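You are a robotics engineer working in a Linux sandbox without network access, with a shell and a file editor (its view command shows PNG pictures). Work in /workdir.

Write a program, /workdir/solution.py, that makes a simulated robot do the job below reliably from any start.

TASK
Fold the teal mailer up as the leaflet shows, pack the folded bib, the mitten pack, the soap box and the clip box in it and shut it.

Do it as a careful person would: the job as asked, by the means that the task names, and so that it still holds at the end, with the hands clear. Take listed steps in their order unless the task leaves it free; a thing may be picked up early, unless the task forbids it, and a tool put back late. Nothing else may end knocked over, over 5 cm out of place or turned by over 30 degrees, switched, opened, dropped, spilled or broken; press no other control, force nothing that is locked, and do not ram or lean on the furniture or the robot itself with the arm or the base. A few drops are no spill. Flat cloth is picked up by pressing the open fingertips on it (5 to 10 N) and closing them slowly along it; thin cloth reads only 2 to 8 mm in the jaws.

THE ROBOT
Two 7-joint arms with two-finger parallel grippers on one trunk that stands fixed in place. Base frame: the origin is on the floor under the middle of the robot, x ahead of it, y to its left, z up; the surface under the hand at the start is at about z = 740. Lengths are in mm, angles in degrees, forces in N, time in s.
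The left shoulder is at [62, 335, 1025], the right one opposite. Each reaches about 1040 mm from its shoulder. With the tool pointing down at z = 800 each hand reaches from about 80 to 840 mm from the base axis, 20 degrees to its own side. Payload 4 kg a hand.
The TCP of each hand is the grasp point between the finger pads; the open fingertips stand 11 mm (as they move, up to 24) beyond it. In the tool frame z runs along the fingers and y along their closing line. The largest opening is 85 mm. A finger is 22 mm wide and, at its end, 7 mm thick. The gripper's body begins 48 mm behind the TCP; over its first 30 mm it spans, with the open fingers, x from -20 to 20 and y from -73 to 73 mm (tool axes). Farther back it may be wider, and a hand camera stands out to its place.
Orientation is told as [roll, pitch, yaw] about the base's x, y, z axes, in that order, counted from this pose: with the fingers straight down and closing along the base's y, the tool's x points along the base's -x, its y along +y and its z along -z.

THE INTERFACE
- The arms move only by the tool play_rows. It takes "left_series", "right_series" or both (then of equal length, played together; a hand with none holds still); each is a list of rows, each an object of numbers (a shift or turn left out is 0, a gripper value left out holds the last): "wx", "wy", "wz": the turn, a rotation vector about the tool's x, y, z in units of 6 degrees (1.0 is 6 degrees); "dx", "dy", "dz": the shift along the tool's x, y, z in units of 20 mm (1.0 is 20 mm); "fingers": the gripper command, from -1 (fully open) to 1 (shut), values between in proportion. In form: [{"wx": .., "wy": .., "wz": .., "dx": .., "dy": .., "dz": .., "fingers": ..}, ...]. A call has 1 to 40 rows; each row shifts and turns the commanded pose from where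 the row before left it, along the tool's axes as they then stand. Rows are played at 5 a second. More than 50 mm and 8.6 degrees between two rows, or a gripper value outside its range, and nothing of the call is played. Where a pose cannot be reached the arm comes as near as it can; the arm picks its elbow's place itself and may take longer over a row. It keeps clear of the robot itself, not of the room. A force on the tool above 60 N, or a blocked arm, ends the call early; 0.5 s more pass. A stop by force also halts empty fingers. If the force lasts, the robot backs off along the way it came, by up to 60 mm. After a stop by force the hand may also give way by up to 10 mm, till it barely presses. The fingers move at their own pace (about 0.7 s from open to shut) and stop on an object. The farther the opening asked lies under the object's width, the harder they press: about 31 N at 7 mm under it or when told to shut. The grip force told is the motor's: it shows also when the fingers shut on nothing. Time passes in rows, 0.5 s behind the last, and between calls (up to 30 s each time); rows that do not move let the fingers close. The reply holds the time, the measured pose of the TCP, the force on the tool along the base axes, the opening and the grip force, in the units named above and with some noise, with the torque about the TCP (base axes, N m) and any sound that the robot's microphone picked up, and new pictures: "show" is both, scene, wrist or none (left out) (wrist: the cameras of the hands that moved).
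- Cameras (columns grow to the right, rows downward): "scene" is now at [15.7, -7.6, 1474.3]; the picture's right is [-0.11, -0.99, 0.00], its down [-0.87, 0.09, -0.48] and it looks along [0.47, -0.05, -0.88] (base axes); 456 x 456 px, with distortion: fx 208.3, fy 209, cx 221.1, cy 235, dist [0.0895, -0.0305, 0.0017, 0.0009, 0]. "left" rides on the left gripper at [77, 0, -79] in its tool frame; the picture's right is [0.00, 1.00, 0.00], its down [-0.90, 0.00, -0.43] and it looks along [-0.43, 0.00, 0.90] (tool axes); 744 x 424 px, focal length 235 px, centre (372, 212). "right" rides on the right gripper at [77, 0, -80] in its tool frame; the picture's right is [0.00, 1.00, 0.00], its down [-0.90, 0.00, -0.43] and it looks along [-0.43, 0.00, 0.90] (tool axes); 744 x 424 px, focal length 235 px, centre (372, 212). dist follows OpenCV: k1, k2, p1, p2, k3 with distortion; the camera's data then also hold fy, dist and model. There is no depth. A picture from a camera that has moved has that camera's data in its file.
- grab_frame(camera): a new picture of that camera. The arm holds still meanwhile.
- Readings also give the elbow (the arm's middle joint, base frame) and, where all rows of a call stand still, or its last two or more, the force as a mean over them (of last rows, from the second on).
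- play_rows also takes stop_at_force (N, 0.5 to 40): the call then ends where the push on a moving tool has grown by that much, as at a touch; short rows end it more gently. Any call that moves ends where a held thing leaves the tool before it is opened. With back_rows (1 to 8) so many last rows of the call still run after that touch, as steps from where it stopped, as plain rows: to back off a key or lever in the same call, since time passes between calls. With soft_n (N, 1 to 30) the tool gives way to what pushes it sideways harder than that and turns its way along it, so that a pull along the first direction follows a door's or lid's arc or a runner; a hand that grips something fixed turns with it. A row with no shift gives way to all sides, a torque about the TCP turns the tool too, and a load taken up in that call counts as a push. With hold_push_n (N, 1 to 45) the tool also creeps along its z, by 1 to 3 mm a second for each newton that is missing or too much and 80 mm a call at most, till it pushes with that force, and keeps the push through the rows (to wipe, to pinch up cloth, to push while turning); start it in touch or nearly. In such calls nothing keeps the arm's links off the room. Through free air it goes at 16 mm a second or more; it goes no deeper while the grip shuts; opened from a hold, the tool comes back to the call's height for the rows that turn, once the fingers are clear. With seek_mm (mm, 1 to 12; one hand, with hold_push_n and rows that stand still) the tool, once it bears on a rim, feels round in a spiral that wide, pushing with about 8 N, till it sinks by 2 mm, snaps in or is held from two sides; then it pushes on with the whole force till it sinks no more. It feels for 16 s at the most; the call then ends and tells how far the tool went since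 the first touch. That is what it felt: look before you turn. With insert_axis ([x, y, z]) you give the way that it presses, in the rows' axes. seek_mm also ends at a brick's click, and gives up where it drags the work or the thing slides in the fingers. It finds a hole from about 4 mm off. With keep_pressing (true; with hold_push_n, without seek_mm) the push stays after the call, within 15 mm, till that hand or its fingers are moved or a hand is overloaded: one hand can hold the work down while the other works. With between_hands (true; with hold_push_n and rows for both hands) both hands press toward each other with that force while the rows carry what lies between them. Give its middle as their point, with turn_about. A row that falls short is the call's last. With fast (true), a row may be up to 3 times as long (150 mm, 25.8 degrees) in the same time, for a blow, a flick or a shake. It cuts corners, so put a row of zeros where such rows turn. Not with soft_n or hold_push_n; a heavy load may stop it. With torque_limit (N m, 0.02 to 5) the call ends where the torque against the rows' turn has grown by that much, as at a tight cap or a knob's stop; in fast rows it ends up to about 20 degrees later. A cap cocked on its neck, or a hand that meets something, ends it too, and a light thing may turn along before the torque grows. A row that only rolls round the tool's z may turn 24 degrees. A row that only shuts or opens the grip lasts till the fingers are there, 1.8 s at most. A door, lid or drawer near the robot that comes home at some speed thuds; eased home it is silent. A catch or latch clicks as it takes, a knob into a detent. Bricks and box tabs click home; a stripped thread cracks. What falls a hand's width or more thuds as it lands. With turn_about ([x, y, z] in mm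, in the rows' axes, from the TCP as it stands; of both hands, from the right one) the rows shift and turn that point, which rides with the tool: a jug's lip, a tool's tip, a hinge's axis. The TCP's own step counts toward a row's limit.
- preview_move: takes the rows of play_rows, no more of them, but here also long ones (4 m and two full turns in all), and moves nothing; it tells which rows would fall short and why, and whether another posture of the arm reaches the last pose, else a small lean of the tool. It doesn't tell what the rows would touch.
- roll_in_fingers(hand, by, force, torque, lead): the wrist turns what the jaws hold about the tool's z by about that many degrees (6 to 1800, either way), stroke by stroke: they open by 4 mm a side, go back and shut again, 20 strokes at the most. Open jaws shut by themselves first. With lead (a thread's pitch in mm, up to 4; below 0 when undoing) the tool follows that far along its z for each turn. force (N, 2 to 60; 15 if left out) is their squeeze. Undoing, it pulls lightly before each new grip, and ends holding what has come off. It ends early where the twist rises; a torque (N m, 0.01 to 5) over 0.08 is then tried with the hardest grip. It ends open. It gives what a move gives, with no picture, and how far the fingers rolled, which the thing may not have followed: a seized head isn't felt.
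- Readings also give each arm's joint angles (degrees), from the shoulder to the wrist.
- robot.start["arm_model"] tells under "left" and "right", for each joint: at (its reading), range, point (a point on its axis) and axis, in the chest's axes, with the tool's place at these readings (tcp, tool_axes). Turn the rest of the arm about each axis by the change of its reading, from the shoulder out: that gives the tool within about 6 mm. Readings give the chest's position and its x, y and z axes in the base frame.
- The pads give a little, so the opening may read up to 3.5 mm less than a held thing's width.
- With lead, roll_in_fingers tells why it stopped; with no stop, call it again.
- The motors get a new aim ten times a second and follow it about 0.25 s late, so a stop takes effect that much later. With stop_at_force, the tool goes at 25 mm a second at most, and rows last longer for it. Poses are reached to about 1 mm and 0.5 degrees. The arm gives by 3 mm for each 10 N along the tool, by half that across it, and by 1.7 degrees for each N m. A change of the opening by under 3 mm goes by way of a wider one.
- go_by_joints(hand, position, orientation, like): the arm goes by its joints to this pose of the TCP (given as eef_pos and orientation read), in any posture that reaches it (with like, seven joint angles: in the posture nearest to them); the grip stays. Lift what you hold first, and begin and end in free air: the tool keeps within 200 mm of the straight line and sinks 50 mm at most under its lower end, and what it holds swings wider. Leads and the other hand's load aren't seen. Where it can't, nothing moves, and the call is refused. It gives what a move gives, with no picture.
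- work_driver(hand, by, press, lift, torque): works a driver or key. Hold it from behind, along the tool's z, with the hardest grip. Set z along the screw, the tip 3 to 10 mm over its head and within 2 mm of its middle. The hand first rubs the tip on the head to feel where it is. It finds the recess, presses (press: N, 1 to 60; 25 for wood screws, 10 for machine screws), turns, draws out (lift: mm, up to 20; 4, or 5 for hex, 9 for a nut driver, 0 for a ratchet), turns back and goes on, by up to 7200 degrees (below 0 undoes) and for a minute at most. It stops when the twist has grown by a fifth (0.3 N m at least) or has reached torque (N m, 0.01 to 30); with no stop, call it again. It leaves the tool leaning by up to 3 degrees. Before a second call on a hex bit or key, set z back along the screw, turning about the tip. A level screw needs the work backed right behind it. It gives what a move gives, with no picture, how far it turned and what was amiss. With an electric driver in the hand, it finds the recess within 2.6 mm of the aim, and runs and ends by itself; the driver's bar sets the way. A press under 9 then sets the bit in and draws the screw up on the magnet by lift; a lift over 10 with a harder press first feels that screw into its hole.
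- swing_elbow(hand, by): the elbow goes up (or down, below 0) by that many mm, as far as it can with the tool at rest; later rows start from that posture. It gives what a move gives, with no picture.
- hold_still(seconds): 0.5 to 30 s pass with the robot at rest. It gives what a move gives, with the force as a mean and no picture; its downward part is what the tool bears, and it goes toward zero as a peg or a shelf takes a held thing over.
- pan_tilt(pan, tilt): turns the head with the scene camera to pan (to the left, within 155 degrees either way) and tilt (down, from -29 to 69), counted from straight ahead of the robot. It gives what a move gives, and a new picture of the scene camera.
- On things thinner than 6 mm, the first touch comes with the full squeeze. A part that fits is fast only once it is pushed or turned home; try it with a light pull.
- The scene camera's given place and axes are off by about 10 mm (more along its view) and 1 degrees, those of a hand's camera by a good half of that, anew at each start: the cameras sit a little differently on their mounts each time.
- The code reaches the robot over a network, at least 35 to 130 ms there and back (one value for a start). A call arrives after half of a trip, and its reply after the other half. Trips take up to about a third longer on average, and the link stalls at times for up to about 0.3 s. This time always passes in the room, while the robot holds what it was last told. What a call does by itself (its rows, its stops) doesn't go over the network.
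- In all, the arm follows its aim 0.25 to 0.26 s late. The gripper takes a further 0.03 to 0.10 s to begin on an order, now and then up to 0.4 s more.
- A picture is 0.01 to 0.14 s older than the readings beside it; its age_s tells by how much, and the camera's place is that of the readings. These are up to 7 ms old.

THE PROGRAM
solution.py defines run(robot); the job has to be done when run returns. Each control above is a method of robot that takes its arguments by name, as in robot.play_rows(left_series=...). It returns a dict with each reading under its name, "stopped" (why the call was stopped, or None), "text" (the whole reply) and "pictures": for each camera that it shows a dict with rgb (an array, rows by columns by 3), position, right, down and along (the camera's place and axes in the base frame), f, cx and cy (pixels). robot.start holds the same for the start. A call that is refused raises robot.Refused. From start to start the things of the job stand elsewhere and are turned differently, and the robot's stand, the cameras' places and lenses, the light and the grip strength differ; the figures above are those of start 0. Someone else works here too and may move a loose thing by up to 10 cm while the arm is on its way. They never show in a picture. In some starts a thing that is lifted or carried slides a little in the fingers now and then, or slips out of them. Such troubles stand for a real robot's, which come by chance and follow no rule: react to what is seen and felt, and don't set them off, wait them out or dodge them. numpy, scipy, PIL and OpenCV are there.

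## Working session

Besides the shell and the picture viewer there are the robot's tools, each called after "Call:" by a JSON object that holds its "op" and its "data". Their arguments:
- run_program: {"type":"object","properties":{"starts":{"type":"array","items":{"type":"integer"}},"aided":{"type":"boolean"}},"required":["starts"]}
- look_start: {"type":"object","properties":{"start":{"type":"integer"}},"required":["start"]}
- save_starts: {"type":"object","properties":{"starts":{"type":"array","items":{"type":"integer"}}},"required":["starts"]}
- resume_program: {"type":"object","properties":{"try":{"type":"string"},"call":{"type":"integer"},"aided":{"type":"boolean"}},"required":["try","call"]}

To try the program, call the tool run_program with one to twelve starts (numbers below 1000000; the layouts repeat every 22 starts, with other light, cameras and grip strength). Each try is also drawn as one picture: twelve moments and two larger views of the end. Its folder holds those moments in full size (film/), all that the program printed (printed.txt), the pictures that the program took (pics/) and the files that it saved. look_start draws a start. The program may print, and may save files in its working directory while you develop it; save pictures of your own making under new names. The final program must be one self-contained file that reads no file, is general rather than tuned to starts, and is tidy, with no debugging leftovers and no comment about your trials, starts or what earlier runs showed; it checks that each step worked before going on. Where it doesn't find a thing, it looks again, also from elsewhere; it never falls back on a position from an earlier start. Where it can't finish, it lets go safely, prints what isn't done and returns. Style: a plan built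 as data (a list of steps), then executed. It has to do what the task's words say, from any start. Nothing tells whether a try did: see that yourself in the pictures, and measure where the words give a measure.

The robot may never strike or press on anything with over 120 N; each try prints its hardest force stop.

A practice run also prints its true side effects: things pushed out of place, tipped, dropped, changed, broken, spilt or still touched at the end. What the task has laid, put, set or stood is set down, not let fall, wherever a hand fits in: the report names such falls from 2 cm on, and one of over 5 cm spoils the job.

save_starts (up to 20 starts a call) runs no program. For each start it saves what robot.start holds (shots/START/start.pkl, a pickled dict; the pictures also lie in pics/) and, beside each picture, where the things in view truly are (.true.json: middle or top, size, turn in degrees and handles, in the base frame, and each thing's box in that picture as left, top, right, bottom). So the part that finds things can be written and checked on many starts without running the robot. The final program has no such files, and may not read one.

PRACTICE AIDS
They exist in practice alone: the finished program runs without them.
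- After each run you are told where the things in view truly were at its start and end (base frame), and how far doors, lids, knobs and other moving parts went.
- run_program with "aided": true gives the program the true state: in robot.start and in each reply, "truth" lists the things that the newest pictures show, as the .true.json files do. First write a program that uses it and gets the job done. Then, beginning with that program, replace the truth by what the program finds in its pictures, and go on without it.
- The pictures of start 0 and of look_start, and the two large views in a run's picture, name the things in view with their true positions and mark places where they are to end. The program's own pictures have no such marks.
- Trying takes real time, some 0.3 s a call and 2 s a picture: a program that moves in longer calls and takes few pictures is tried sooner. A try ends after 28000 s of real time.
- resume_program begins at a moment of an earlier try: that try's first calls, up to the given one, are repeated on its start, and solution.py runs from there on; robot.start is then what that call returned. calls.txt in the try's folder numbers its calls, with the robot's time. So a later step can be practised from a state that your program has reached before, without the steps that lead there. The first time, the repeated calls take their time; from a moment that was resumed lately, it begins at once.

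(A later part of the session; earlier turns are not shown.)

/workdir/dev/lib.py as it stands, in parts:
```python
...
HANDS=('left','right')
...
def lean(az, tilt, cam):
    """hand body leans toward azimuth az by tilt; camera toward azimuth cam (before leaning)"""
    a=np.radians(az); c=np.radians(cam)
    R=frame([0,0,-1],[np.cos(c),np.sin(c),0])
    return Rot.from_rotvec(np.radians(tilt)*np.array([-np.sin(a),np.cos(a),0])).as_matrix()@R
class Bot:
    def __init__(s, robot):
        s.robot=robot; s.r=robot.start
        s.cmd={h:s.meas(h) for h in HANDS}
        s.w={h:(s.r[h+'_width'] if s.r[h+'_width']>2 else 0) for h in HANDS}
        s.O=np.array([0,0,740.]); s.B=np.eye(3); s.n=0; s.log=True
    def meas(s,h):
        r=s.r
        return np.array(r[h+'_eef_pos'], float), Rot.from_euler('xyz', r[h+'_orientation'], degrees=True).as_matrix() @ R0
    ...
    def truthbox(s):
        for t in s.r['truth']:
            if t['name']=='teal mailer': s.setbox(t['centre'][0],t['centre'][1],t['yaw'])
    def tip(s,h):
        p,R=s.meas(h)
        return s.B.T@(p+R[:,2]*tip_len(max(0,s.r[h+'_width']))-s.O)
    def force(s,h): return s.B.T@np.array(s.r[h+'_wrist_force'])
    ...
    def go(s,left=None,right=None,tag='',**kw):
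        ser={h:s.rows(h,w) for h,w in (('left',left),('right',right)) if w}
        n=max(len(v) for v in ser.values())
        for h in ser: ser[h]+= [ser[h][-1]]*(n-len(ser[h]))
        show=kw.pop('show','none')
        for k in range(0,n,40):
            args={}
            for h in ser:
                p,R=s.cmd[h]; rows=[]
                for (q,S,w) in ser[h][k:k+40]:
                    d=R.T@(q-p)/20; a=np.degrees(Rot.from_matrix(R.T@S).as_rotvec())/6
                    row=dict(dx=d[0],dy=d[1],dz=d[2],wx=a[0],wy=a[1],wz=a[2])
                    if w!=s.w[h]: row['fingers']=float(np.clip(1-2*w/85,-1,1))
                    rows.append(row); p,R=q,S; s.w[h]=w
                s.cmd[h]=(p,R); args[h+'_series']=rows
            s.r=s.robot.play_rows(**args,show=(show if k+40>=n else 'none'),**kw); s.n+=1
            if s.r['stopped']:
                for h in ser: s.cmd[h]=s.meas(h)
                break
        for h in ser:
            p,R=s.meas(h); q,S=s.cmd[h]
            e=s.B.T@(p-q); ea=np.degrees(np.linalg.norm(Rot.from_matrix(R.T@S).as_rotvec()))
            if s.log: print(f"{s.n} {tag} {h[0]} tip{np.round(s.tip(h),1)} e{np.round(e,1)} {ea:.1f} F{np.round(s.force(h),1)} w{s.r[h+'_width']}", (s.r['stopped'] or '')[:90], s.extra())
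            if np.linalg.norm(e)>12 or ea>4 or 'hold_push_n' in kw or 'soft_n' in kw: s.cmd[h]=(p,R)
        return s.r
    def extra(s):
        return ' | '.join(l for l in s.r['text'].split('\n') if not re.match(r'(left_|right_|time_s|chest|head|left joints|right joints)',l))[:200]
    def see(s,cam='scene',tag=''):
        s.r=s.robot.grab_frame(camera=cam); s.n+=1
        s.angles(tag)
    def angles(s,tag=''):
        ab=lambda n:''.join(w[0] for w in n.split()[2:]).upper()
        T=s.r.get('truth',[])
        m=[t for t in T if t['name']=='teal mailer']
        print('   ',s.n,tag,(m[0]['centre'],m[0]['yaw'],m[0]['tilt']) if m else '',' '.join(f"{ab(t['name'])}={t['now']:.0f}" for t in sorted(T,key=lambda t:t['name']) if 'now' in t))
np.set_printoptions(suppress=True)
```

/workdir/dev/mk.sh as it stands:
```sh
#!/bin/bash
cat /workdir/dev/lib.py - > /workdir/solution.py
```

```bash
cd /workdir && head -8 runs/004_start20/printed.txt | cut -c1-400; python3 -c "
from PIL import Image
print(Image.open('runs/004_start20/film.png').size); import glob
for f in sorted(glob.glob('runs/004_start20/film/*')): print(f, Image.open(f).size)"
```

```text
    0  ([562.0, -1.0, 741.0], -89.0, 0) FW=0 LFE=-0 LIW=0 LOW=-0 LWT=0 RBE=0 RFE=-0 RIW=0 ROW=-0 RWT=0
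1  l tip[-77.1 -29.2 153.2] e[-15.6 -20.6  34.2] 14.9 F[-0.3 -0.7 -0.3] w7.1  left hand out of reach, approached as far as the arm can: row 11 (row 11: joint 7 at its end (1 is at the shoulder); short by 20.0 mm and 7.0 degrees)
1  r tip[  69.9 -134.8  100. ] e[-0.   0.3 -0. ] 0.2 F[-0.5 -0.1  0.8] w0.1  left hand out of reach, approached as far as the arm can: row 11 (row 11: joint 7 at its end (1 is at the shoulder); short by 20.0 mm and 7.0 degrees)
2  l tip[-77.2 -27.7 142.8] e[-17.4 -17.7 123. ] 0.5 F[ 0.2  0.2 -0.6] w7.1  left hand out of reach, approached as far as the arm can: row 1 (row 1: joint 7 at its end (1 is at the shoulder); short by 17.0 mm and 0.0 degrees)
2  r tip[  69.2 -135.2   73.5] e[-0.8 -0.  53.5] 0.3 F[-0.8  0.6  1. ] w0.1  left hand out of reach, approached as far as the arm can: row 1 (row 1: joint 7 at its end (1 is at the shoulder); short by 17.0 mm and 0.0 degrees)
3  l tip[-77.2 -27.6 142.9] e[0.  0.  0.1] 0.1 F[ 0.6  0.8 -0.2] w7.1  
3  r tip[  69.3 -135.2   73.3] e[ 0.2 -0.1 -0.2] 0.1 F[ 0.2 -0.5  0.7] w0.1  
4  r tip[  69.4 -134.9   -0.3] e[0. 0. 0.] 0.0 F[ 0.2 -0.4  1.2] w0.1 stopped in row 39 (right hand): the force on the tool changed by as much as was asked; the stopped in row 39 (right hand): the force on the tool changed by as much as was asked; the commanded pose now lies on the row's line, as far along as the tool got
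(1280, 1000)
runs/004_start20/film/00_0s.png (640, 400)
runs/004_start20/film/01_6s.png (640, 400)
runs/004_start20/film/02_6s.png (640, 400)
runs/004_start20/film/03_14s.png (640, 400)
runs/004_start20/film/04_20s.png (640, 400)
runs/004_start20/film/05_20s.png (640, 400)
runs/004_start20/film/06_34s.png (640, 400)
runs/004_start20/film/07_34s.png (640, 400)
runs/004_start20/film/08_42s.png (640, 400)
runs/004_start20/film/09_43s.png (640, 400)
runs/004_start20/film/10_43s.png (640, 400)
runs/004_start20/film/11_43s.png (640, 400)
```

View /workdir/runs/004_start20/film.png

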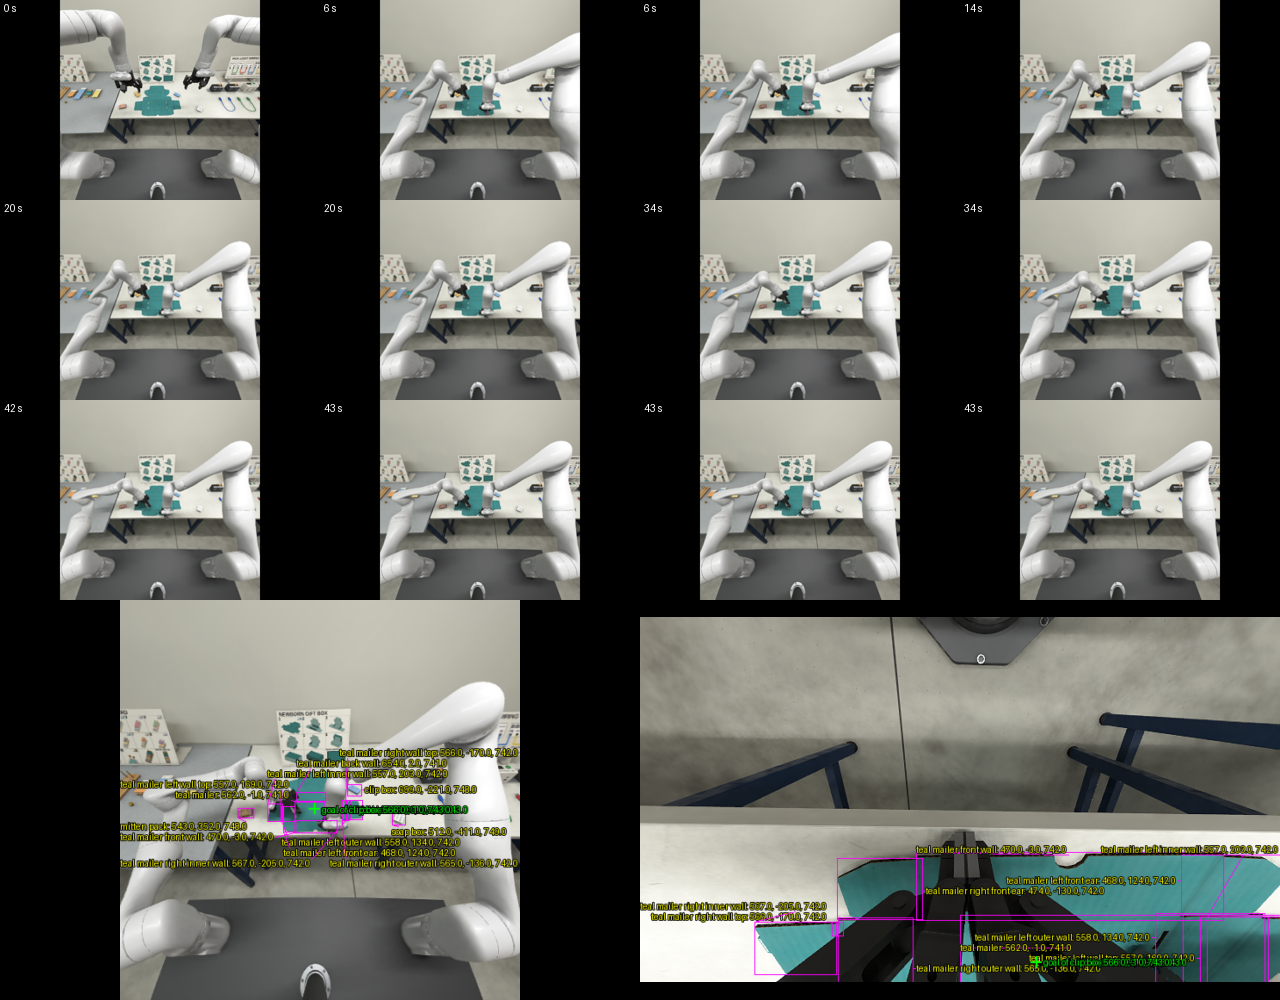

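```bash
cd /workdir && python3 - <<'EOF'
s=open('dev/lib.py').read()
s=s.replace("""            if s.r['stopped']:
                for h in ser: s.cmd[h]=s.meas(h)
""","""            if s.r['stopped']:
                for h in ser:
                    s.cmd[h]=s.meas(h)
                    if s.w[h]==0 and s.r[h+'_width']>1: s.w[h]=s.r[h+'_width']
""")
s=s.replace("(s.r['stopped'] or '')[:90], s.extra())","f\"j{np.round(s.r[h+'_joint angles']).astype(int)}\" if s.joints else '', s.extra())")
s=s.replace("s.log=True","s.log=True; s.joints=False")
open('dev/lib.py','w').write(s)
EOF
dev/mk.sh <<'EOF'
def run(robot):
    b=Bot(robot); b.truthbox(); b.angles()
    L=lean(160,30,0)
    Rr=lean(-90,0,-90)
    b.go(left=[((-70,10,120),L,0)], right=[((50,-135,100),Rr,0)])
    b.go(left=[((-70,10,12),)], right=[((50,-135,10),)])
    b.go(left=[((-70,10,-10),None,None,2)],stop_at_force=10)
    t=b.tip('left')
    b.go(left=[(t-[0,0,3],)]*3)
    b.go(right=[((50,-135,0.5),)]*2)
    b.go(right=[((50,-133,0.5),)]*3)
    for v in (-132,-131,-130):
        b.go(right=[((50,v,0.5),)]*3)
    b.see()
    # arc about the hinge
    for a in (3,6,10,15,20,30):
        r=62; A=np.radians(a)
        b.go(right=[((50,-60.5-r*np.cos(A)-11+3.5,0.5+r*np.sin(A)),None,None,2),(None,),(None,)])
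        if a in (6,15,30): b.see()
EOF
```

```text
(no output)
```

Call:
{"op": "run_program", "data": {"starts": [20], "aided": true}}

```text
start 20: the program ran to its end; ended at 24 s after 19 calls; force stops 0; side effects: gift mailer is still touched; picture: runs/005_start20/film.png
truly, at the start (base frame, mm): teal mailer middle [562.0, -1.0, 741.0], turned -89.0 degrees; folded bib middle [711.0, 230.0, 748.0], turned -142.0 degrees; teal mailer inside top [566.0, -1.0, 743.0], turned -89.0 degrees; mitten pack middle [543.0, 352.0, 748.0], turned -77.0 degrees; soap box middle [512.0, -411.0, 749.0], turned 149.0 degrees; clip box middle [699.0, -221.0, 748.0], turned 49.0 degrees; teal mailer right inner wall middle [567.0, -205.0, 741.0], turned to 0.0 degrees (shut 90.0, open 0.0); teal mailer right wall top middle [566.0, -171.0, 741.0], turned to 0.0 degrees (shut 90.0, open 0.0); teal mailer right front ear middle [474.0, -130.0, 741.0], turned to -0.0 degrees (shut 90.0, open 0.0); teal mailer right outer wall middle [565.0, -136.0, 741.0], turned to -0.0 degrees (shut 90.0, open 0.0); teal mailer left front ear middle [468.0, 124.0, 741.0], turned to -0.0 degrees (shut 90.0, open 0.0); teal mailer left wall top middle [557.0, 169.0, 741.0], turned to 0.0 degrees (shut 90.0, open 0.0); teal mailer left outer wall middle [558.0, 134.0, 741.0], turned to -0.0 degrees (shut 90.0, open 0.0); teal mailer left inner wall middle [556.0, 203.0, 741.0], turned to 0.0 degrees (shut 90.0, open 0.0); teal mailer right back ear middle [656.0, -125.0, 741.0], turned to 0.0 degrees (shut 90.0, open 0.0); teal mailer front wall middle [470.0, -3.0, 741.0], turned to 0.0 degrees (shut 90.0, open 0.0)
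truly, at the end (base frame, mm): teal mailer middle [565.0, -1.0, 741.0], turned -87.0 degrees; folded bib middle [711.0, 230.0, 748.0], turned -142.0 degrees; teal mailer inside top [569.0, -1.0, 743.0], turned -87.0 degrees; mitten pack middle [543.0, 352.0, 748.0], turned -77.0 degrees; soap box middle [512.0, -411.0, 749.0], turned 149.0 degrees; clip box middle [699.0, -221.0, 748.0], turned 49.0 degrees; teal mailer left outer wall middle [558.0, 134.0, 741.0], turned to 0.0 degrees (shut 90.0, open 0.0); teal mailer front wall middle [473.0, -6.0, 742.0], turned to 1.3 degrees (shut 90.0, open 0.0); teal mailer left back ear middle [649.0, 131.0, 742.0], turned to 0.0 degrees (shut 90.0, open 0.0); teal mailer left wall top middle [556.0, 169.0, 742.0], turned to -0.0 degrees (shut 90.0, open 0.0); teal mailer right front ear middle [481.0, -133.0, 742.0], turned to 0.0 degrees (shut 90.0, open 0.0); teal mailer back wall middle [657.0, 4.0, 741.0], turned to 0.0 degrees (shut 90.0, open 0.0); teal mailer left front ear middle [468.0, 121.0, 742.0], turned to 0.0 degrees (shut 90.0, open 0.0); teal mailer left inner wall middle [554.0, 203.0, 742.0], turned to -0.0 degrees (shut 90.0, open 0.0); teal mailer right outer wall middle [572.0, -136.0, 741.0], turned to -0.0 degrees (shut 90.0, open 0.0); teal mailer left lid wing middle [742.0, 124.0, 742.0], turned to 0.0 degrees (shut 90.0, open 0.0)
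truly, parts that move: teal mailer right inner wall turns from 90 (shut) to 0 (open) degrees: 0 at the start, 0 to 0 on the way, 0 at the end; teal mailer right wall top turns from 90 (shut) to 0 (open) degrees: 0 at the start, 0 to 0 on the way, 0 at the end; teal mailer right front ear turns from 90 (shut) to 0 (open) degrees: -0 at the start, -0 to -0 on the way, 0 at the end; teal mailer right outer wall turns from 90 (shut) to 0 (open) degrees: -0 at the start, -0 to -0 on the way, -0 at the end; teal mailer left front ear turns from 90 (shut) to 0 (open) degrees: -0 at the start, -0 to -0 on the way, 0 at the end; teal mailer left wall top turns from 90 (shut) to 0 (open) degrees: 0 at the start, 0 to 0 on the way, -0 at the end; teal mailer left outer wall turns from 90 (shut) to 0 (open) degrees: -0 at the start, -0 to -0 on the way, 0 at the end; teal mailer left inner wall turns from 90 (shut) to 0 (open) degrees: 0 at the start, 0 to 0 on the way, -0 at the end
    0  ([562.0, -1.0, 741.0], -89.0, 0) FW=0 LFE=-0 LIW=0 LOW=-0 LWT=0 RBE=0 RFE=-0 RIW=0 ROW=-0 RWT=0
1  l tip[-70.5  10.5 118.7] e[-0.5  0.6 -1.3] 0.4 F[-0.7 -0.5 -0.5] w0.0  
1  r tip[  49.7 -135.1  100. ] e[-0.3 -0.1 -0. ] 0.1 F[-0.6  0.   0.8] w0.1  
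2  l tip[-70.1  10.3  12.1] e[-0.1  0.4  0.1] 0.1 F[ 0.2  0.1 -0.4] w0.0  
2  r tip[  49.9 -135.1    9.5] e[-0.1 -0.1 -0.5] 0.1 F[-0.7  0.6  1.1] w0.1  
3  l tip[-70.1  10.5   8.1] e[0. 0. 0.] 0.0 F[ 0.1 -0.8  1.2] w0.0  stopped in row 7 (left hand): the force on the tool changed by as much as was asked; the commanded pose now lies on the row's line, as far along as the tool got
4  l tip[-69.9  10.8   7.8] e[0.2 0.2 2.7] 0.1 F[-0.9  0.4  6. ] w0.0  
5  r tip[  49.8 -134.6    0.2] e[-0.2  0.4 -0.3] 0.2 F[ 0.5 -0.2 -0.8] w0.1  
6  r tip[  50.1 -133.6   -0. ] e[ 0.1 -0.6 -0.5] 0.1 F[ 0.5 -1.3  0. ] w0.1  
7  r tip[  50.3 -132.4    0.4] e[ 0.3 -0.4 -0.1] 0.1 F[ 0.2 -2.2  0. ] w0.1  
8  r tip[  50.2 -131.4    0.4] e[ 0.2 -0.4 -0.1] 0.1 F[-0.2 -1.4  0.4] w0.1  
9  r tip[  50.  -130.7    0.5] e[-0.1 -0.7 -0. ] 0.2 F[ 1.5 -2.8  0.6] w0.1  
    10  ([564.0, -1.0, 741.0], -87.0, 0) BW=0 FW=0 LBE=0 LFE=0 LIW=-0 LLW=0 LOW=0 LWT=-0 RFE=0 ROW=-0
11  r tip[  49.9 -129.8    3.3] e[-0.1  0.1 -0.5] 0.1 F[-0.2 -0.1  0.3] w0.1  
12  r tip[  49.9 -130.     6.5] e[-0.1 -0.3 -0.5] 0.1 F[-0.4 -0.2  0.6] w0.1  
    13  ([565.0, -1.0, 741.0], -87.0, 0) BW=0 FW=1 LBE=0 LFE=0 LIW=-0 LLW=0 LOW=0 LWT=-0 RFE=0 ROW=-0
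14  r tip[  50.4 -129.1   10.8] e[ 0.4 -0.  -0.5] 0.1 F[ 0.2  0.1 -0.1] w0.1  
15  r tip[  49.8 -127.9   16.3] e[-0.2 -0.  -0.3] 0.1 F[ 0.4 -0.1 -0.4] w0.1  
    16  ([565.0, -1.0, 741.0], -87.0, 0) BW=0 FW=1 LBE=0 LFE=0 LIW=-0 LLW=0 LOW=0 LWT=-0 RFE=0 ROW=-0
17  r tip[  50.  -126.7   20.8] e[-0.  -0.4 -0.9] 0.1 F[ 0.4  0.9 -0.5] w0.1  
18  r tip[  50.3 -121.3   30.3] e[ 0.3  0.4 -1.2] 0.1 F[ 1.  -0.   0.1] w0.1  
    19  ([565.0, -1.0, 741.0], -87.0, 0) BW=0 FW=1 LBE=0 LFE=0 LIW=-0 LLW=0 LOW=0 LWT=-0 RFE=0 ROW=-0
```

```bash
cd /workdir && dev/mk.sh <<'EOF'
def run(robot):
    b=Bot(robot); b.truthbox()
    L=lean(180,0,90)
    Rr=lean(-90,0,-90)
    b.go(left=[((-100,45,200),lean(0,0,0),80),((0,45,120),L,80)], right=[((30,-137,100),Rr,0)])
    b.go(left=[((0,45,8),)], right=[((30,-137,10),)])
    b.go(left=[((0,45,-10),None,None,2)],stop_at_force=10)
    t=b.tip('left')
    b.go(left=[(t-[0,0,6],)]*3)
    b.go(right=[((30,-136,0.7),)]*2)
    for v in (-133,-131,-130):
        b.go(right=[((30,v,0.7),)]*3)
    # arc about the hinge
    for a in (3,6,10,15,20,30):
        r=62; A=np.radians(a)
        b.go(right=[((30,-60.5-r*np.cos(A)-11+3.5,0.7+r*np.sin(A)),None,None,2),(None,),(None,)])
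        if a in (6,15,30): b.see()
    # tilt and push
    R2=lean(-90,45,-90)
    b.go(right=[((30,-120,25),None,None,5),((30,-120,25),lean(-60,45,-90),None,5)])
    b.see(tag='tilted')
    b.go(right=[((30,-110,20),None,None,5)])
    for v,z in ((-95,30),(-80,40),(-68,45),(-55,48),(-40,45),(-25,36)):
        b.go(right=[((30,v,z),None,None,5),(None,),(None,)]); b.see(tag='held')
        b.go(right=[((30,-125,30),None,None,10),(None,),(None,)]); b.see(tag='free')
    robot.hold_still(seconds=20); b.see(tag='later')
EOF
```

```text
(no output)
```

Call:
{"op": "run_program", "data": {"starts": [20], "aided": true}}

```text
start 20: the program ran to its end; ended at 89 s after 46 calls; force stops 0; side effects: gift mailer is still touched; picture: runs/006_start20/film.png
truly, at the start (base frame, mm): teal mailer middle [562.0, -1.0, 741.0], turned -89.0 degrees; folded bib middle [711.0, 230.0, 748.0], turned -142.0 degrees; teal mailer inside top [566.0, -1.0, 743.0], turned -89.0 degrees; mitten pack middle [543.0, 352.0, 748.0], turned -77.0 degrees; soap box middle [512.0, -411.0, 749.0], turned 149.0 degrees; clip box middle [699.0, -221.0, 748.0], turned 49.0 degrees; teal mailer right inner wall middle [567.0, -205.0, 741.0], turned to 0.0 degrees (shut 90.0, open 0.0); teal mailer right wall top middle [566.0, -171.0, 741.0], turned to 0.0 degrees (shut 90.0, open 0.0); teal mailer right front ear middle [474.0, -130.0, 741.0], turned to -0.0 degrees (shut 90.0, open 0.0); teal mailer right outer wall middle [565.0, -136.0, 741.0], turned to -0.0 degrees (shut 90.0, open 0.0); teal mailer left front ear middle [468.0, 124.0, 741.0], turned to -0.0 degrees (shut 90.0, open 0.0); teal mailer left wall top middle [557.0, 169.0, 741.0], turned to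 0.0 degrees (shut 90.0, open 0.0); teal mailer left outer wall middle [558.0, 134.0, 741.0], turned to -0.0 degrees (shut 90.0, open 0.0); teal mailer left inner wall middle [556.0, 203.0, 741.0], turned to 0.0 degrees (shut 90.0, open 0.0); teal mailer right back ear middle [656.0, -125.0, 741.0], turned to 0.0 degrees (shut 90.0, open 0.0); teal mailer front wall middle [470.0, -3.0, 741.0], turned to 0.0 degrees (shut 90.0, open 0.0)
truly, at the end (base frame, mm): teal mailer middle [564.0, -2.0, 741.0], turned -88.0 degrees; folded bib middle [711.0, 230.0, 748.0], turned -142.0 degrees; teal mailer inside top [568.0, -2.0, 743.0], turned -88.0 degrees; mitten pack middle [543.0, 352.0, 748.0], turned -77.0 degrees; soap box middle [512.0, -411.0, 749.0], turned 149.0 degrees; clip box middle [699.0, -221.0, 748.0], turned 49.0 degrees; teal mailer back wall middle [656.0, 1.0, 741.0], turned to 0.0 degrees (shut 90.0, open 0.0); teal mailer front wall middle [472.0, -5.0, 742.0], turned to 0.3 degrees (shut 90.0, open 0.0); teal mailer right front ear middle [477.0, -131.0, 742.0], turned to 0.0 degrees (shut 90.0, open 0.0); teal mailer right back ear middle [658.0, -126.0, 742.0], turned to 0.0 degrees (shut 90.0, open 0.0); teal mailer left back ear middle [651.0, 128.0, 742.0], turned to 0.0 degrees (shut 90.0, open 0.0); teal mailer lid middle [746.0, 4.0, 741.0], turned to -0.0 degrees (shut 90.0, open 0.0); teal mailer right outer wall middle [568.0, -137.0, 742.0], turned to 0.0 degrees (shut 90.0, open 0.0); teal mailer left outer wall middle [560.0, 133.0, 742.0], turned to 0.2 degrees (shut 90.0, open 0.0); teal mailer right wall top middle [569.0, -171.0, 742.0], turned to -0.0 degrees (shut 90.0, open 0.0); teal mailer left wall top middle [559.0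, 168.0, 742.0], turned to -0.0 degrees (shut 90.0, open 0.0)
truly, parts that move: teal mailer right inner wall turns from 90 (shut) to 0 (open) degrees: 0 at the start, 0 to 0 on the way, 0 at the end; teal mailer right wall top turns from 90 (shut) to 0 (open) degrees: 0 at the start, 0 to 0 on the way, -0 at the end; teal mailer right front ear turns from 90 (shut) to 0 (open) degrees: -0 at the start, -0 to -0 on the way, 0 at the end; teal mailer right outer wall turns from 90 (shut) to 0 (open) degrees: -0 at the start, -0 to -0 on the way, 0 at the end; teal mailer left front ear turns from 90 (shut) to 0 (open) degrees: -0 at the start, -0 to -0 on the way, -0 at the end; teal mailer left wall top turns from 90 (shut) to 0 (open) degrees: 0 at the start, 0 to 0 on the way, -0 at the end; teal mailer left outer wall turns from 90 (shut) to 0 (open) degrees: -0 at the start, -0 to 0.2 on the way, 0.2 at the end; teal mailer left inner wall turns from 90 (shut) to 0 (open) degrees: 0 at the start, 0 to 0 on the way, 0 at the end
120.1   24.2] e[ 0.2 -0.1 -0.9] 0.5 F[ 0.8  0.1 -0.3] w0.1  
    19 tilted ([564.0, -2.0, 741.0], -88.0, 0) BW=0 FW=0 LBE=0 LFE=0 LOW=0 L=-0 RBE=0 RFE=0 ROW=0 RWT=-0
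20  r tip[  30.2 -110.3   19. ] e[ 0.4 -0.4 -1.1] 0.4 F[-0.3  0.   0. ] w0.1  
21  r tip[ 31.  -95.1  29.8] e[ 1.1 -0.1 -0.3] 0.4 F[0.5 0.3 0.2] w0.1  
    22 held ([564.0, -2.0, 741.0], -88.0, 0) BW=0 FW=0 LBE=0 LFE=0 LOW=0 L=-0 RBE=0 RFE=0 ROW=0 RWT=-0
23  r tip[  31.3 -124.7   29.4] e[ 1.4  0.3 -0.7] 0.4 F[ 0.1 -0.4  0.3] w0.1  
    24 free ([564.0, -2.0, 741.0], -88.0, 0) BW=0 FW=0 LBE=0 LOW=0 LWT=-0 L=-0 RBE=0 RFE=0 ROW=0 RWT=-0
25  r tip[ 30.3 -80.1  40.1] e[ 0.4 -0.2 -0. ] 0.4 F[ 0.4 -0.  -0.5] w0.1  
    26 held ([564.0, -2.0, 741.0], -88.0, 0) BW=0 FW=0 LBE=0 LFE=-0 LOW=0 L=-0 RBE=0 RFE=0 ROW=0 RWT=-0
27  r tip[  30.8 -124.3   30.4] e[0.9 0.7 0.3] 0.4 F[-0.4 -0.1  0.7] w0.1  
    28 free ([564.0, -2.0, 741.0], -88.0, 0) BW=0 FW=0 LBE=0 LOW=0 LWT=-0 L=-0 RBE=0 RFE=0 ROW=0 RWT=-0
29  r tip[ 30.7 -67.6  45.4] e[0.8 0.3 0.3] 0.4 F[-0.4  0.1  0.2] w0.1  
    30 held ([564.0, -2.0, 741.0], -88.0, 0) BW=0 FW=0 LBE=0 LFE=-0 LOW=0 L=-0 RBE=0 RFE=0 ROW=0 RWT=-0
31  r tip[  31.3 -124.1   30. ] e[ 1.4  0.9 -0.1] 0.4 F[ 0.4 -0.4 -0.6] w0.1  
    32 free ([564.0, -2.0, 741.0], -88.0, 0) BW=0 FW=0 LBE=0 LOW=0 LWT=-0 L=-0 RBE=0 RFE=0 ROW=0 RWT=-0
33  r tip[ 31.4 -53.8  49.2] e[1.5 1.2 1.1] 0.4 F[-0.6 -1.3  0.5] w0.1  
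    34 held ([564.0, -2.0, 741.0], -88.0, 0) BW=0 FW=0 LBE=0 LOW=0 LWT=-0 L=-0 RBE=0 RFE=0 ROW=0 RWT=-0
35  r tip[  31.9 -124.3   30. ] e[ 2.   0.7 -0.1] 0.4 F[0.2 0.4 0.1] w0.1  
    36 free ([564.0, -2.0, 741.0], -88.0, 0) BW=0 FW=0 LBE=0 LOW=0 LWT=-0 L=-0 RBE=0 RFE=0 ROW=0 RWT=-0
37  r tip[ 32.  -39.1  45.6] e[2.1 0.9 0.5] 0.4 F[-0.  -0.2 -0.8] w0.1  
    38 held ([564.0, -2.0, 741.0], -88.0, 0) BW=0 FW=0 LBE=0 LOW=0 LWT=-0 L=-0 RBE=0 RFE=0 ROW=0 RWT=-0
39  r tip[  32.  -124.6   30.2] e[2.1 0.4 0.1] 0.4 F[ 1.6  0.2 -0.9] w0.1  
    40 free ([564.0, -2.0, 741.0], -88.0, 0) BW=0 FW=0 LBE=0 LOW=0 LWT=-0 L=-0 RBE=0 RFE=0 ROW=0 RWT=-0
41  r tip[ 32.  -24.6  36.9] e[2.2 0.4 0.8] 0.4 F[-0.7  0.5 -0.3] w0.1  
    42 held ([564.0, -2.0, 741.0], -88.0, 0) BW=0 FW=0 LBE=0 LOW=0 LWT=-0 L=-0 RBE=0 RFE=0 ROW=0 RWT=-0
43  r tip[  31.7 -124.8   30.9] e[1.8 0.2 0.8] 0.4 F[-0.5  0.9  0. ] w0.1  
    44 free ([564.0, -2.0, 741.0], -88.0, 0) BW=0 FW=0 LBE=0 LOW=0 LWT=-0 L=-0 RBE=0 RFE=0 ROW=0 RWT=-0
    45 later ([564.0, -2.0, 741.0], -88.0, 0) BW=0 FW=0 LBE=0 LOW=0 LWT=-0 L=-0 RBE=0 RFE=0 ROW=0 RWT=-0
```

```bash
cd /workdir && head -24 runs/006_start20/printed.txt | cut -c1-170
```

```text
1  l tip[ -0.1  44.8 119.1] e[-0.1 -0.2 -1. ] 0.2 F[-0.3 -0.7 -0.3] w80.3  
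1  r tip[  30.2 -136.9  100.3] e[0.2 0.1 0.3] 0.2 F[-0.5 -0.1  0.8] w0.1  
2  l tip[-0.1 45.5  7.9] e[-0.1  0.5 -0.2] 0.3 F[ 0.2  0.1 -0.1] w80.3  
2  r tip[  30.5 -137.1    9.2] e[ 0.5 -0.1 -0.8] 0.2 F[-0.7  0.5  1.1] w0.1  
3  l tip[ 0.1 46.6  3. ] e[0. 0. 0.] 0.0 F[1.1 0.2 0.2] w79.0  stopped in row 8 (left hand): the force on the tool changed by as much as was asked; the commanded pose now
4  l tip[ 1.5 46.3  2.3] e[ 1.4 -0.3  5.7] 0.3 F[-1.3 -1.6 11.7] w79.1  
5  r tip[  30.2 -135.6    0.4] e[ 0.2  0.4 -0.3] 0.3 F[-0.6 -0.3  0.2] w0.1  
6  r tip[  30.  -134.2   -0.2] e[ 0.1 -1.1 -0.9] 0.2 F[-0.4 -2.6 -0.5] w0.1  
7  r tip[  30.2 -133.    -0.2] e[ 0.3 -1.9 -0.9] 0.3 F[ 0.5 -4.4  0.5] w0.1  
8  r tip[  30.4 -132.4   -0.2] e[ 0.4 -2.3 -0.9] 0.4 F[ 1.  -5.   0.4] w0.1  
9  r tip[  30.8 -132.     1.9] e[ 0.8 -1.9 -2.1] 0.5 F[-0.7 -5.1 -0.3] w0.1  
10  r tip[  30.7 -132.     5. ] e[ 0.7 -2.2 -2.2] 0.4 F[-1.2 -3.3 -1.4] w0.1  
    11  ([564.0, -2.0, 742.0], -88.0, 0) BW=0 FW=4 LBE=0 LFE=0 LOW=0 L=-0 RBE=0 RFE=0 ROW=0 RWT=-0
12  r tip[  30.8 -131.5    9.3] e[ 0.8 -2.3 -2.2] 0.4 F[ 0.3 -2.9 -1.2] w0.1  
13  r tip[  30.6 -127.7   16.3] e[ 0.7  0.1 -0.5] 0.2 F[-0.2 -0.6 -0.8] w0.1  
    14  ([564.0, -2.0, 741.0], -88.0, 0) BW=0 FW=0 LBE=0 LFE=0 LOW=0 L=-0 RBE=0 RFE=0 ROW=0 RWT=-0
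15  r tip[  30.2 -126.5   21.3] e[ 0.3 -0.3 -0.6] 0.3 F[ 0.7 -0.8  0.7] w0.1  
16  r tip[  30.6 -121.7   30.6] e[ 0.7 -0.1 -1.1] 0.3 F[ 0.6 -1.2  0.6] w0.1  
    17  ([564.0, -2.0, 741.0], -88.0, 0) BW=0 FW=0 LBE=0 LFE=0 LOW=0 L=-0 RBE=0 RFE=0 ROW=0 RWT=-0
18  r tip[  30.  -120.1   24.2] e[ 0.2 -0.1 -0.9] 0.5 F[ 0.8  0.1 -0.3] w0.1  
    19 tilted ([564.0, -2.0, 741.0], -88.0, 0) BW=0 FW=0 LBE=0 LFE=0 LOW=0 L=-0 RBE=0 RFE=0 ROW=0 RWT=-0
20  r tip[  30.2 -110.3   19. ] e[ 0.4 -0.4 -1.1] 0.4 F[-0.3  0.   0. ] w0.1  
21  r tip[ 31.  -95.1  29.8] e[ 1.1 -0.1 -0.3] 0.4 F[0.5 0.3 0.2] w0.1  
    22 held ([564.0, -2.0, 741.0], -88.0, 0) BW=0 FW=0 LBE=0 LFE=0 LOW=0 L=-0 RBE=0 RFE=0 ROW=0 RWT=-0
```

```bash
cd /workdir && python3 - <<'EOF'
s=open('dev/lib.py').read()
s=s.replace("def see(s,cam='scene',tag=''):","def see(s,tag='',cam='scene'):")
s=s.replace("if 'now' in t))","if 'now' in t and abs(t['now'])>0.6))")
s=s.replace("print('   ',s.n,tag,(m[0]['centre'],m[0]['yaw'],m[0]['tilt']) if m else ''","print('   ',s.n,tag,('%d,%d,%d y%d t%d'%(*m[0]['centre'],m[0]['yaw'],m[0]['tilt'])) if m else ''")
s=s.replace("if not re.match(r'(left_","if not re.match(r'(stopped in row \\d+ \\(\\w+ hand\\): the force on the tool changed|left_")
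open('dev/lib.py','w').write(s)
EOF
dev/mk.sh <<'EOF'
def run(robot):
    b=Bot(robot); b.truthbox()
    L=lean(180,0,90)
    Rr=lean(-90,0,-90)
    b.log=False
    b.go(left=[((-100,45,200),lean(0,0,0),80),((0,15,120),L,80)], right=[((30,-140,100),Rr,0)])
    b.go(left=[((0,15,8),)], right=[((30,-140,10),)])
    b.go(left=[((0,15,-10),None,None,2)],stop_at_force=10)
    t=b.tip('left')
    b.log=True
    b.go(left=[(t-[0,0,12],None,None,3)]*3)
    b.go(right=[((30,-138,0.7),)]*2)
    b.go(right=[((30,-128,0.7),None,None,3),((30,-127,10),None,None,4),((30,-123,20),None,None,4),((30,-116,25),None,None,4)])
    b.see()
    b.go(right=[((30,-112,20),lean(-60,45,-90),None,5)])
    b.see(tag='tilted')
    for v,z in ((-95,30),(-80,40),(-68,45),(-55,48),(-40,45),(-25,36)):
        b.log=True
        b.go(right=[((30,v,z),None,None,5),(None,),(None,)]); b.see(tag='held')
        b.log=False
        b.go(right=[((30,v-40,z-20),None,None,10),(None,),(None,)]); b.see(tag='free')
    robot.hold_still(seconds=20); b.see(tag='later')
EOF
```

```text
(no output)
```

Call:
{"op": "run_program", "data": {"starts": [20], "aided": true}}

```text
start 20: the program ran to its end; ended at 71 s after 35 calls; force stops 0; side effects: gift mailer is still touched; picture: runs/007_start20/film.png
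truly, at the start (base frame, mm): teal mailer middle [562.0, -1.0, 741.0], turned -89.0 degrees; folded bib middle [711.0, 230.0, 748.0], turned -142.0 degrees; teal mailer inside top [566.0, -1.0, 743.0], turned -89.0 degrees; mitten pack middle [543.0, 352.0, 748.0], turned -77.0 degrees; soap box middle [512.0, -411.0, 749.0], turned 149.0 degrees; clip box middle [699.0, -221.0, 748.0], turned 49.0 degrees; teal mailer right inner wall middle [567.0, -205.0, 741.0], turned to 0.0 degrees (shut 90.0, open 0.0); teal mailer right wall top middle [566.0, -171.0, 741.0], turned to 0.0 degrees (shut 90.0, open 0.0); teal mailer right front ear middle [474.0, -130.0, 741.0], turned to -0.0 degrees (shut 90.0, open 0.0); teal mailer right outer wall middle [565.0, -136.0, 741.0], turned to -0.0 degrees (shut 90.0, open 0.0); teal mailer left front ear middle [468.0, 124.0, 741.0], turned to -0.0 degrees (shut 90.0, open 0.0); teal mailer left wall top middle [557.0, 169.0, 741.0], turned to 0.0 degrees (shut 90.0, open 0.0); teal mailer left outer wall middle [558.0, 134.0, 741.0], turned to -0.0 degrees (shut 90.0, open 0.0); teal mailer left inner wall middle [556.0, 203.0, 741.0], turned to 0.0 degrees (shut 90.0, open 0.0); teal mailer right back ear middle [656.0, -125.0, 741.0], turned to 0.0 degrees (shut 90.0, open 0.0); teal mailer front wall middle [470.0, -3.0, 741.0], turned to 0.0 degrees (shut 90.0, open 0.0)
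truly, at the end (base frame, mm): teal mailer middle [566.0, -3.0, 741.0], turned -88.0 degrees; folded bib middle [711.0, 230.0, 748.0], turned -142.0 degrees; teal mailer inside top [570.0, -3.0, 743.0], turned -88.0 degrees; mitten pack middle [543.0, 352.0, 748.0], turned -77.0 degrees; soap box middle [512.0, -411.0, 749.0], turned 149.0 degrees; clip box middle [699.0, -221.0, 748.0], turned 49.0 degrees; teal mailer front wall middle [474.0, -6.0, 741.0], turned to 0.0 degrees (shut 90.0, open 0.0); teal mailer back wall middle [658.0, 1.0, 741.0], turned to 0.0 degrees (shut 90.0, open 0.0); teal mailer right front ear middle [479.0, -133.0, 742.0], turned to 0.2 degrees (shut 90.0, open 0.0); teal mailer right outer wall middle [570.0, -138.0, 742.0], turned to 0.1 degrees (shut 90.0, open 0.0); teal mailer left outer wall middle [561.0, 132.0, 742.0], turned to 0.4 degrees (shut 90.0, open 0.0); teal mailer right back ear middle [661.0, -126.0, 742.0], turned to 0.2 degrees (shut 90.0, open 0.0); teal mailer left back ear middle [652.0, 127.0, 742.0], turned to 0.1 degrees (shut 90.0, open 0.0); teal mailer right wall top middle [572.0, -172.0, 742.0], turned to -0.0 degrees (shut 90.0, open 0.0); teal mailer left front ear middle [471.0, 121.0, 742.0], turned to 0.1 degrees (shut 90.0, open 0.0); teal mailer lid middle [748.0, 4.0, 741.0], turned to -0.0 degrees (shut 90.0, open 0.0)
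truly, parts that move: teal mailer right inner wall turns from 90 (shut) to 0 (open) degrees: 0 at the start, 0 to 0 on the way, 0 at the end; teal mailer right wall top turns from 90 (shut) to 0 (open) degrees: 0 at the start, 0 to 0 on the way, -0 at the end; teal mailer right front ear turns from 90 (shut) to 0 (open) degrees: -0 at the start, -0 to 0.2 on the way, 0.2 at the end; teal mailer right outer wall turns from 90 (shut) to 0 (open) degrees: -0 at the start, -0 to 0.2 on the way, 0.1 at the end; teal mailer left front ear turns from 90 (shut) to 0 (open) degrees: -0 at the start, -0 to 0.2 on the way, 0.1 at the end; teal mailer left wall top turns from 90 (shut) to 0 (open) degrees: 0 at the start, 0 to 0 on the way, 0 at the end; teal mailer left outer wall turns from 90 (shut) to 0 (open) degrees: -0 at the start, -0 to 0.4 on the way, 0.4 at the end; teal mailer left inner wall turns from 90 (shut) to 0 (open) degrees: 0 at the start, 0 to 0 on the way, 0 at the end
4  l tip[ 1.7 16.   1.8] e[ 0.9 -0.1 10.3] 0.2 F[-2.3 -3.8 20. ] w81.8  
5  r tip[  30.6 -138.3    0.4] e[ 0.5 -0.3 -0.3] 0.3 F[-0.1 -0.8 -0.6] w0.1  
6  r tip[  29.9 -115.9   25.2] e[-0.1  0.2  0.2] 0.3 F[ 0.2 -0.1 -0.4] w0.1  
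    7  566,-3,741 y-88 t0 
8  r tip[  30.4 -111.8   19.6] e[ 0.2  0.2 -0.3] 0.5 F[ 0.3 -0.6 -0.4] w0.1  
    9 tilted 566,-3,741 y-88 t0 
10  r tip[ 30.8 -95.2  29.6] e[ 0.6 -0.2 -0.3] 0.4 F[-0.2 -0.5  0.1] w0.1  
    11 held 566,-3,741 y-88 t0 
    13 free 566,-3,741 y-88 t0 
14  r tip[ 30.2 -80.   39.7] e[ 0.1 -0.1 -0.2] 0.4 F[ 0.2  1.  -0.4] w0.1  
    15 held 566,-3,741 y-88 t0 
    17 free 566,-3,741 y-88 t0 
18  r tip[ 30.3 -68.   44.7] e[ 0.1 -0.1 -0.2] 0.4 F[-0.1  0.6 -0.4] w0.1  
    19 held 566,-3,741 y-88 t0 
    21 free 566,-3,741 y-88 t0 
22  r tip[ 31.5 -55.6  48.1] e[ 1.3 -0.6  0.2] 0.4 F[ 0.1  0.9 -0.1] w0.1  
    23 held 566,-3,741 y-88 t0 
    25 free 566,-3,741 y-88 t0 
26  r tip[ 31.1 -41.7  44.4] e[ 1.  -1.7 -0.5] 0.4 F[ 0.3 -0.   0.3] w0.1  
    27 held 566,-3,741 y-88 t0 
    29 free 566,-3,741 y-88 t0 
30  r tip[ 31.3 -26.   35.1] e[ 1.1 -1.  -0.8] 0.4 F[-0.  -0.2  0.1] w0.1  
    31 held 566,-3,741 y-88 t0 
    33 free 566,-3,741 y-88 t0 
    34 later 566,-3,741 y-88 t0
```

```bash
cd /workdir && cat >> dev/lib.py <<'EOF'
def ang(b,name):
    for t in b.r.get('truth',[]):
        if t['name']=='teal mailer '+name: return t['now']
EOF
dev/mk.sh <<'EOF'
def run(robot):
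    b=Bot(robot); b.truthbox()
    L=lean(180,0,90)
    Rr=lean(-90,0,-90)
    b.log=False
    b.go(left=[((-100,45,200),lean(0,0,0),80),((0,15,120),L,80)], right=[((30,-140,100),Rr,0)])
    b.go(left=[((0,15,8),)], right=[((30,-140,10),)])
    b.go(left=[((0,15,-10),None,None,2)],stop_at_force=10)
    t=b.tip('left')
    b.go(left=[(t-[0,0,12],None,None,3)]*3)
    for pre,inw,sp in ((3,4,4),(5,3,4),(3,8,8),(7,3,4),(5,6,2)):
        print('try',pre,inw,sp)
        b.log=False
        b.go(right=[((30,-142,10),),((30,-142,0.3),),(None,)])
        b.go(right=[((30,-120,0.3),None,None,1)],stop_at_force=2)
        v=b.tip('right')[1]
        b.log=True
        b.go(right=[((30,v+pre,0.3),),(None,)])
        b.go(right=[((30,v+pre+inw,20),None,None,sp)])
        b.see()
        if ang(b,'front wall')>8: break
    else: return
    b.go(right=[((30,-116,26),None,None,4)])
    b.see()
    b.go(right=[((30,-112,20),lean(-60,45,-90),None,5)])
    b.see(tag='tilted')
    if ang(b,'front wall')<8: return
    for v,z in ((-95,30),(-80,40),(-68,45),(-55,48),(-40,45),(-25,36)):
        b.log=True
        b.go(right=[((30,v,z),None,None,5),(None,),(None,)]); b.see(tag='held')
        b.log=False
        b.go(right=[((30,v-40,z-20),None,None,10),(None,),(None,)]); b.see(tag='free')
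    robot.hold_still(seconds=20); b.see(tag='later')
EOF
```

```text
(no output)
```

Call:
{"op": "run_program", "data": {"starts": [20], "aided": true}}

```text
start 20: the program ran to its end; ended at 53 s after 29 calls; force stops 0; side effects: gift mailer is still touched; picture: runs/008_start20/film.png
truly, at the start (base frame, mm): teal mailer middle [562.0, -1.0, 741.0], turned -89.0 degrees; folded bib middle [711.0, 230.0, 748.0], turned -142.0 degrees; teal mailer inside top [566.0, -1.0, 743.0], turned -89.0 degrees; mitten pack middle [543.0, 352.0, 748.0], turned -77.0 degrees; soap box middle [512.0, -411.0, 749.0], turned 149.0 degrees; clip box middle [699.0, -221.0, 748.0], turned 49.0 degrees; teal mailer right inner wall middle [567.0, -205.0, 741.0], turned to 0.0 degrees (shut 90.0, open 0.0); teal mailer right wall top middle [566.0, -171.0, 741.0], turned to 0.0 degrees (shut 90.0, open 0.0); teal mailer right front ear middle [474.0, -130.0, 741.0], turned to -0.0 degrees (shut 90.0, open 0.0); teal mailer right outer wall middle [565.0, -136.0, 741.0], turned to -0.0 degrees (shut 90.0, open 0.0); teal mailer left front ear middle [468.0, 124.0, 741.0], turned to -0.0 degrees (shut 90.0, open 0.0); teal mailer left wall top middle [557.0, 169.0, 741.0], turned to 0.0 degrees (shut 90.0, open 0.0); teal mailer left outer wall middle [558.0, 134.0, 741.0], turned to -0.0 degrees (shut 90.0, open 0.0); teal mailer left inner wall middle [556.0, 203.0, 741.0], turned to 0.0 degrees (shut 90.0, open 0.0); teal mailer right back ear middle [656.0, -125.0, 741.0], turned to 0.0 degrees (shut 90.0, open 0.0); teal mailer front wall middle [470.0, -3.0, 741.0], turned to 0.0 degrees (shut 90.0, open 0.0)
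truly, at the end (base frame, mm): teal mailer middle [582.0, -2.0, 741.0], turned -89.0 degrees; folded bib middle [711.0, 230.0, 748.0], turned -142.0 degrees; teal mailer inside top [586.0, -2.0, 743.0], turned -89.0 degrees; mitten pack middle [543.0, 352.0, 748.0], turned -77.0 degrees; soap box middle [512.0, -411.0, 749.0], turned 149.0 degrees; clip box middle [699.0, -221.0, 748.0], turned 49.0 degrees; teal mailer front wall middle [491.0, -4.0, 742.0], turned to 0.4 degrees (shut 90.0, open 0.0); teal mailer back wall middle [675.0, 0.0, 741.0], turned to -0.0 degrees (shut 90.0, open 0.0); teal mailer right front ear middle [495.0, -131.0, 742.0], turned to 0.1 degrees (shut 90.0, open 0.0); teal mailer right outer wall middle [585.0, -137.0, 742.0], turned to 0.0 degrees (shut 90.0, open 0.0); teal mailer left outer wall middle [579.0, 133.0, 742.0], turned to 0.0 degrees (shut 90.0, open 0.0); teal mailer left front ear middle [489.0, 123.0, 742.0], turned to 0.1 degrees (shut 90.0, open 0.0); teal mailer right back ear middle [676.0, -127.0, 742.0], turned to 0.1 degrees (shut 90.0, open 0.0); teal mailer left back ear middle [670.0, 127.0, 742.0], turned to 0.1 degrees (shut 90.0, open 0.0); teal mailer right wall top middle [586.0, -172.0, 742.0], turned to -0.0 degrees (shut 90.0, open 0.0); teal mailer left wall top middle [579.0, 168.0, 742.0], turned to -0.0 degrees (shut 90.0, open 0.0)
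truly, parts that move: teal mailer right inner wall turns from 90 (shut) to 0 (open) degrees: 0 at the start, 0 to 0 on the way, 0 at the end; teal mailer right wall top turns from 90 (shut) to 0 (open) degrees: 0 at the start, 0 to 0 on the way, -0 at the end; teal mailer right front ear turns from 90 (shut) to 0 (open) degrees: -0 at the start, -0 to 0.1 on the way, 0.1 at the end; teal mailer right outer wall turns from 90 (shut) to 0 (open) degrees: -0 at the start, -0 to 0.2 on the way, 0 at the end; teal mailer left front ear turns from 90 (shut) to 0 (open) degrees: -0 at the start, -0 to 0.1 on the way, 0.1 at the end; teal mailer left wall top turns from 90 (shut) to 0 (open) degrees: 0 at the start, 0 to 0 on the way, -0 at the end; teal mailer left outer wall turns from 90 (shut) to 0 (open) degrees: -0 at the start, -0 to 0.2 on the way, 0 at the end; teal mailer left inner wall turns from 90 (shut) to 0 (open) degrees: 0 at the start, 0 to 0 on the way, 0 at the end
try 3 4 4
7  r tip[  30.1 -130.1    0.2] e[ 0.1  0.2 -0.1] 0.0 F[-0.1  0.   0.1] w0.1  
8  r tip[  30.2 -126.2   19.8] e[ 0.2  0.1 -0.2] 0.1 F[-0.1  0.2  0.2] w0.1  
    9  566,-2,741 y-89 t0 
try 5 3 4
12  r tip[  29.8 -124.6    0.5] e[-0.2 -0.4  0.2] 0.1 F[-0.4 -0.5  0.8] w0.1  
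13  r tip[  29.7 -122.1   20.2] e[-0.2 -0.9  0.2] 0.1 F[ 0.9 -0.2  0.4] w0.1  
    14  572,-2,741 y-89 t0 
try 3 8 8
17  r tip[  29.6 -118.9    0.5] e[-0.4 -1.1  0.2] 0.1 F[ 0.1 -1.  -0.4] w0.1  
18  r tip[  30.4 -110.2   20.7] e[ 0.5 -0.4  0.7] 0.1 F[-0.1  0.7 -0.1] w0.1  
    19  578,-2,741 y-89 t0 
try 7 3 4
22  r tip[  30.1 -114.4    0.7] e[ 0.1 -0.7  0.4] 0.1 F[ 0.1 -0.6 -0.8] w0.1  
23  r tip[  29.7 -110.6   20.3] e[-0.2  0.1  0.3] 0.1 F[0. 0. 1.] w0.1  
    24  582,-2,741 y-89 t0 
try 5 6 2
27  r tip[  29.8 -124.     1.2] e[-0.2  0.3  0.9] 0.1 F[0.3 0.2 0.4] w0.1  
28  r tip[  30.3 -119.3   21. ] e[ 0.3 -1.   1. ] 0.1 F[-0.2 -0.1  0.1] w0.1  
    29  582,-2,741 y-89 t0
```

```bash
cd /workdir && python3 - <<'EOF'
s=open('dev/lib.py').read()
s=s.replace("""w{s.r[h+'_width']}",""","""w{s.r[h+'_width']}"+(f" oF{np.round(s.force(HANDS[h=='left']),1)}" if len(ser)==1 else ''),""")
open('dev/lib.py','w').write(s)
s=open('solution.py').read()
s=s[s.index('def run(robot)'):]
s=s.replace("    b.go(left=[(t-[0,0,12],None,None,3)]*3)\n","    b.log=True\n    b.go(left=[(None,)]*6,hold_push_n=25,keep_pressing=True)\n")
open('solution.py','w').write(open('dev/lib.py').read()+s)
EOF
```

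```text
(no output)
```

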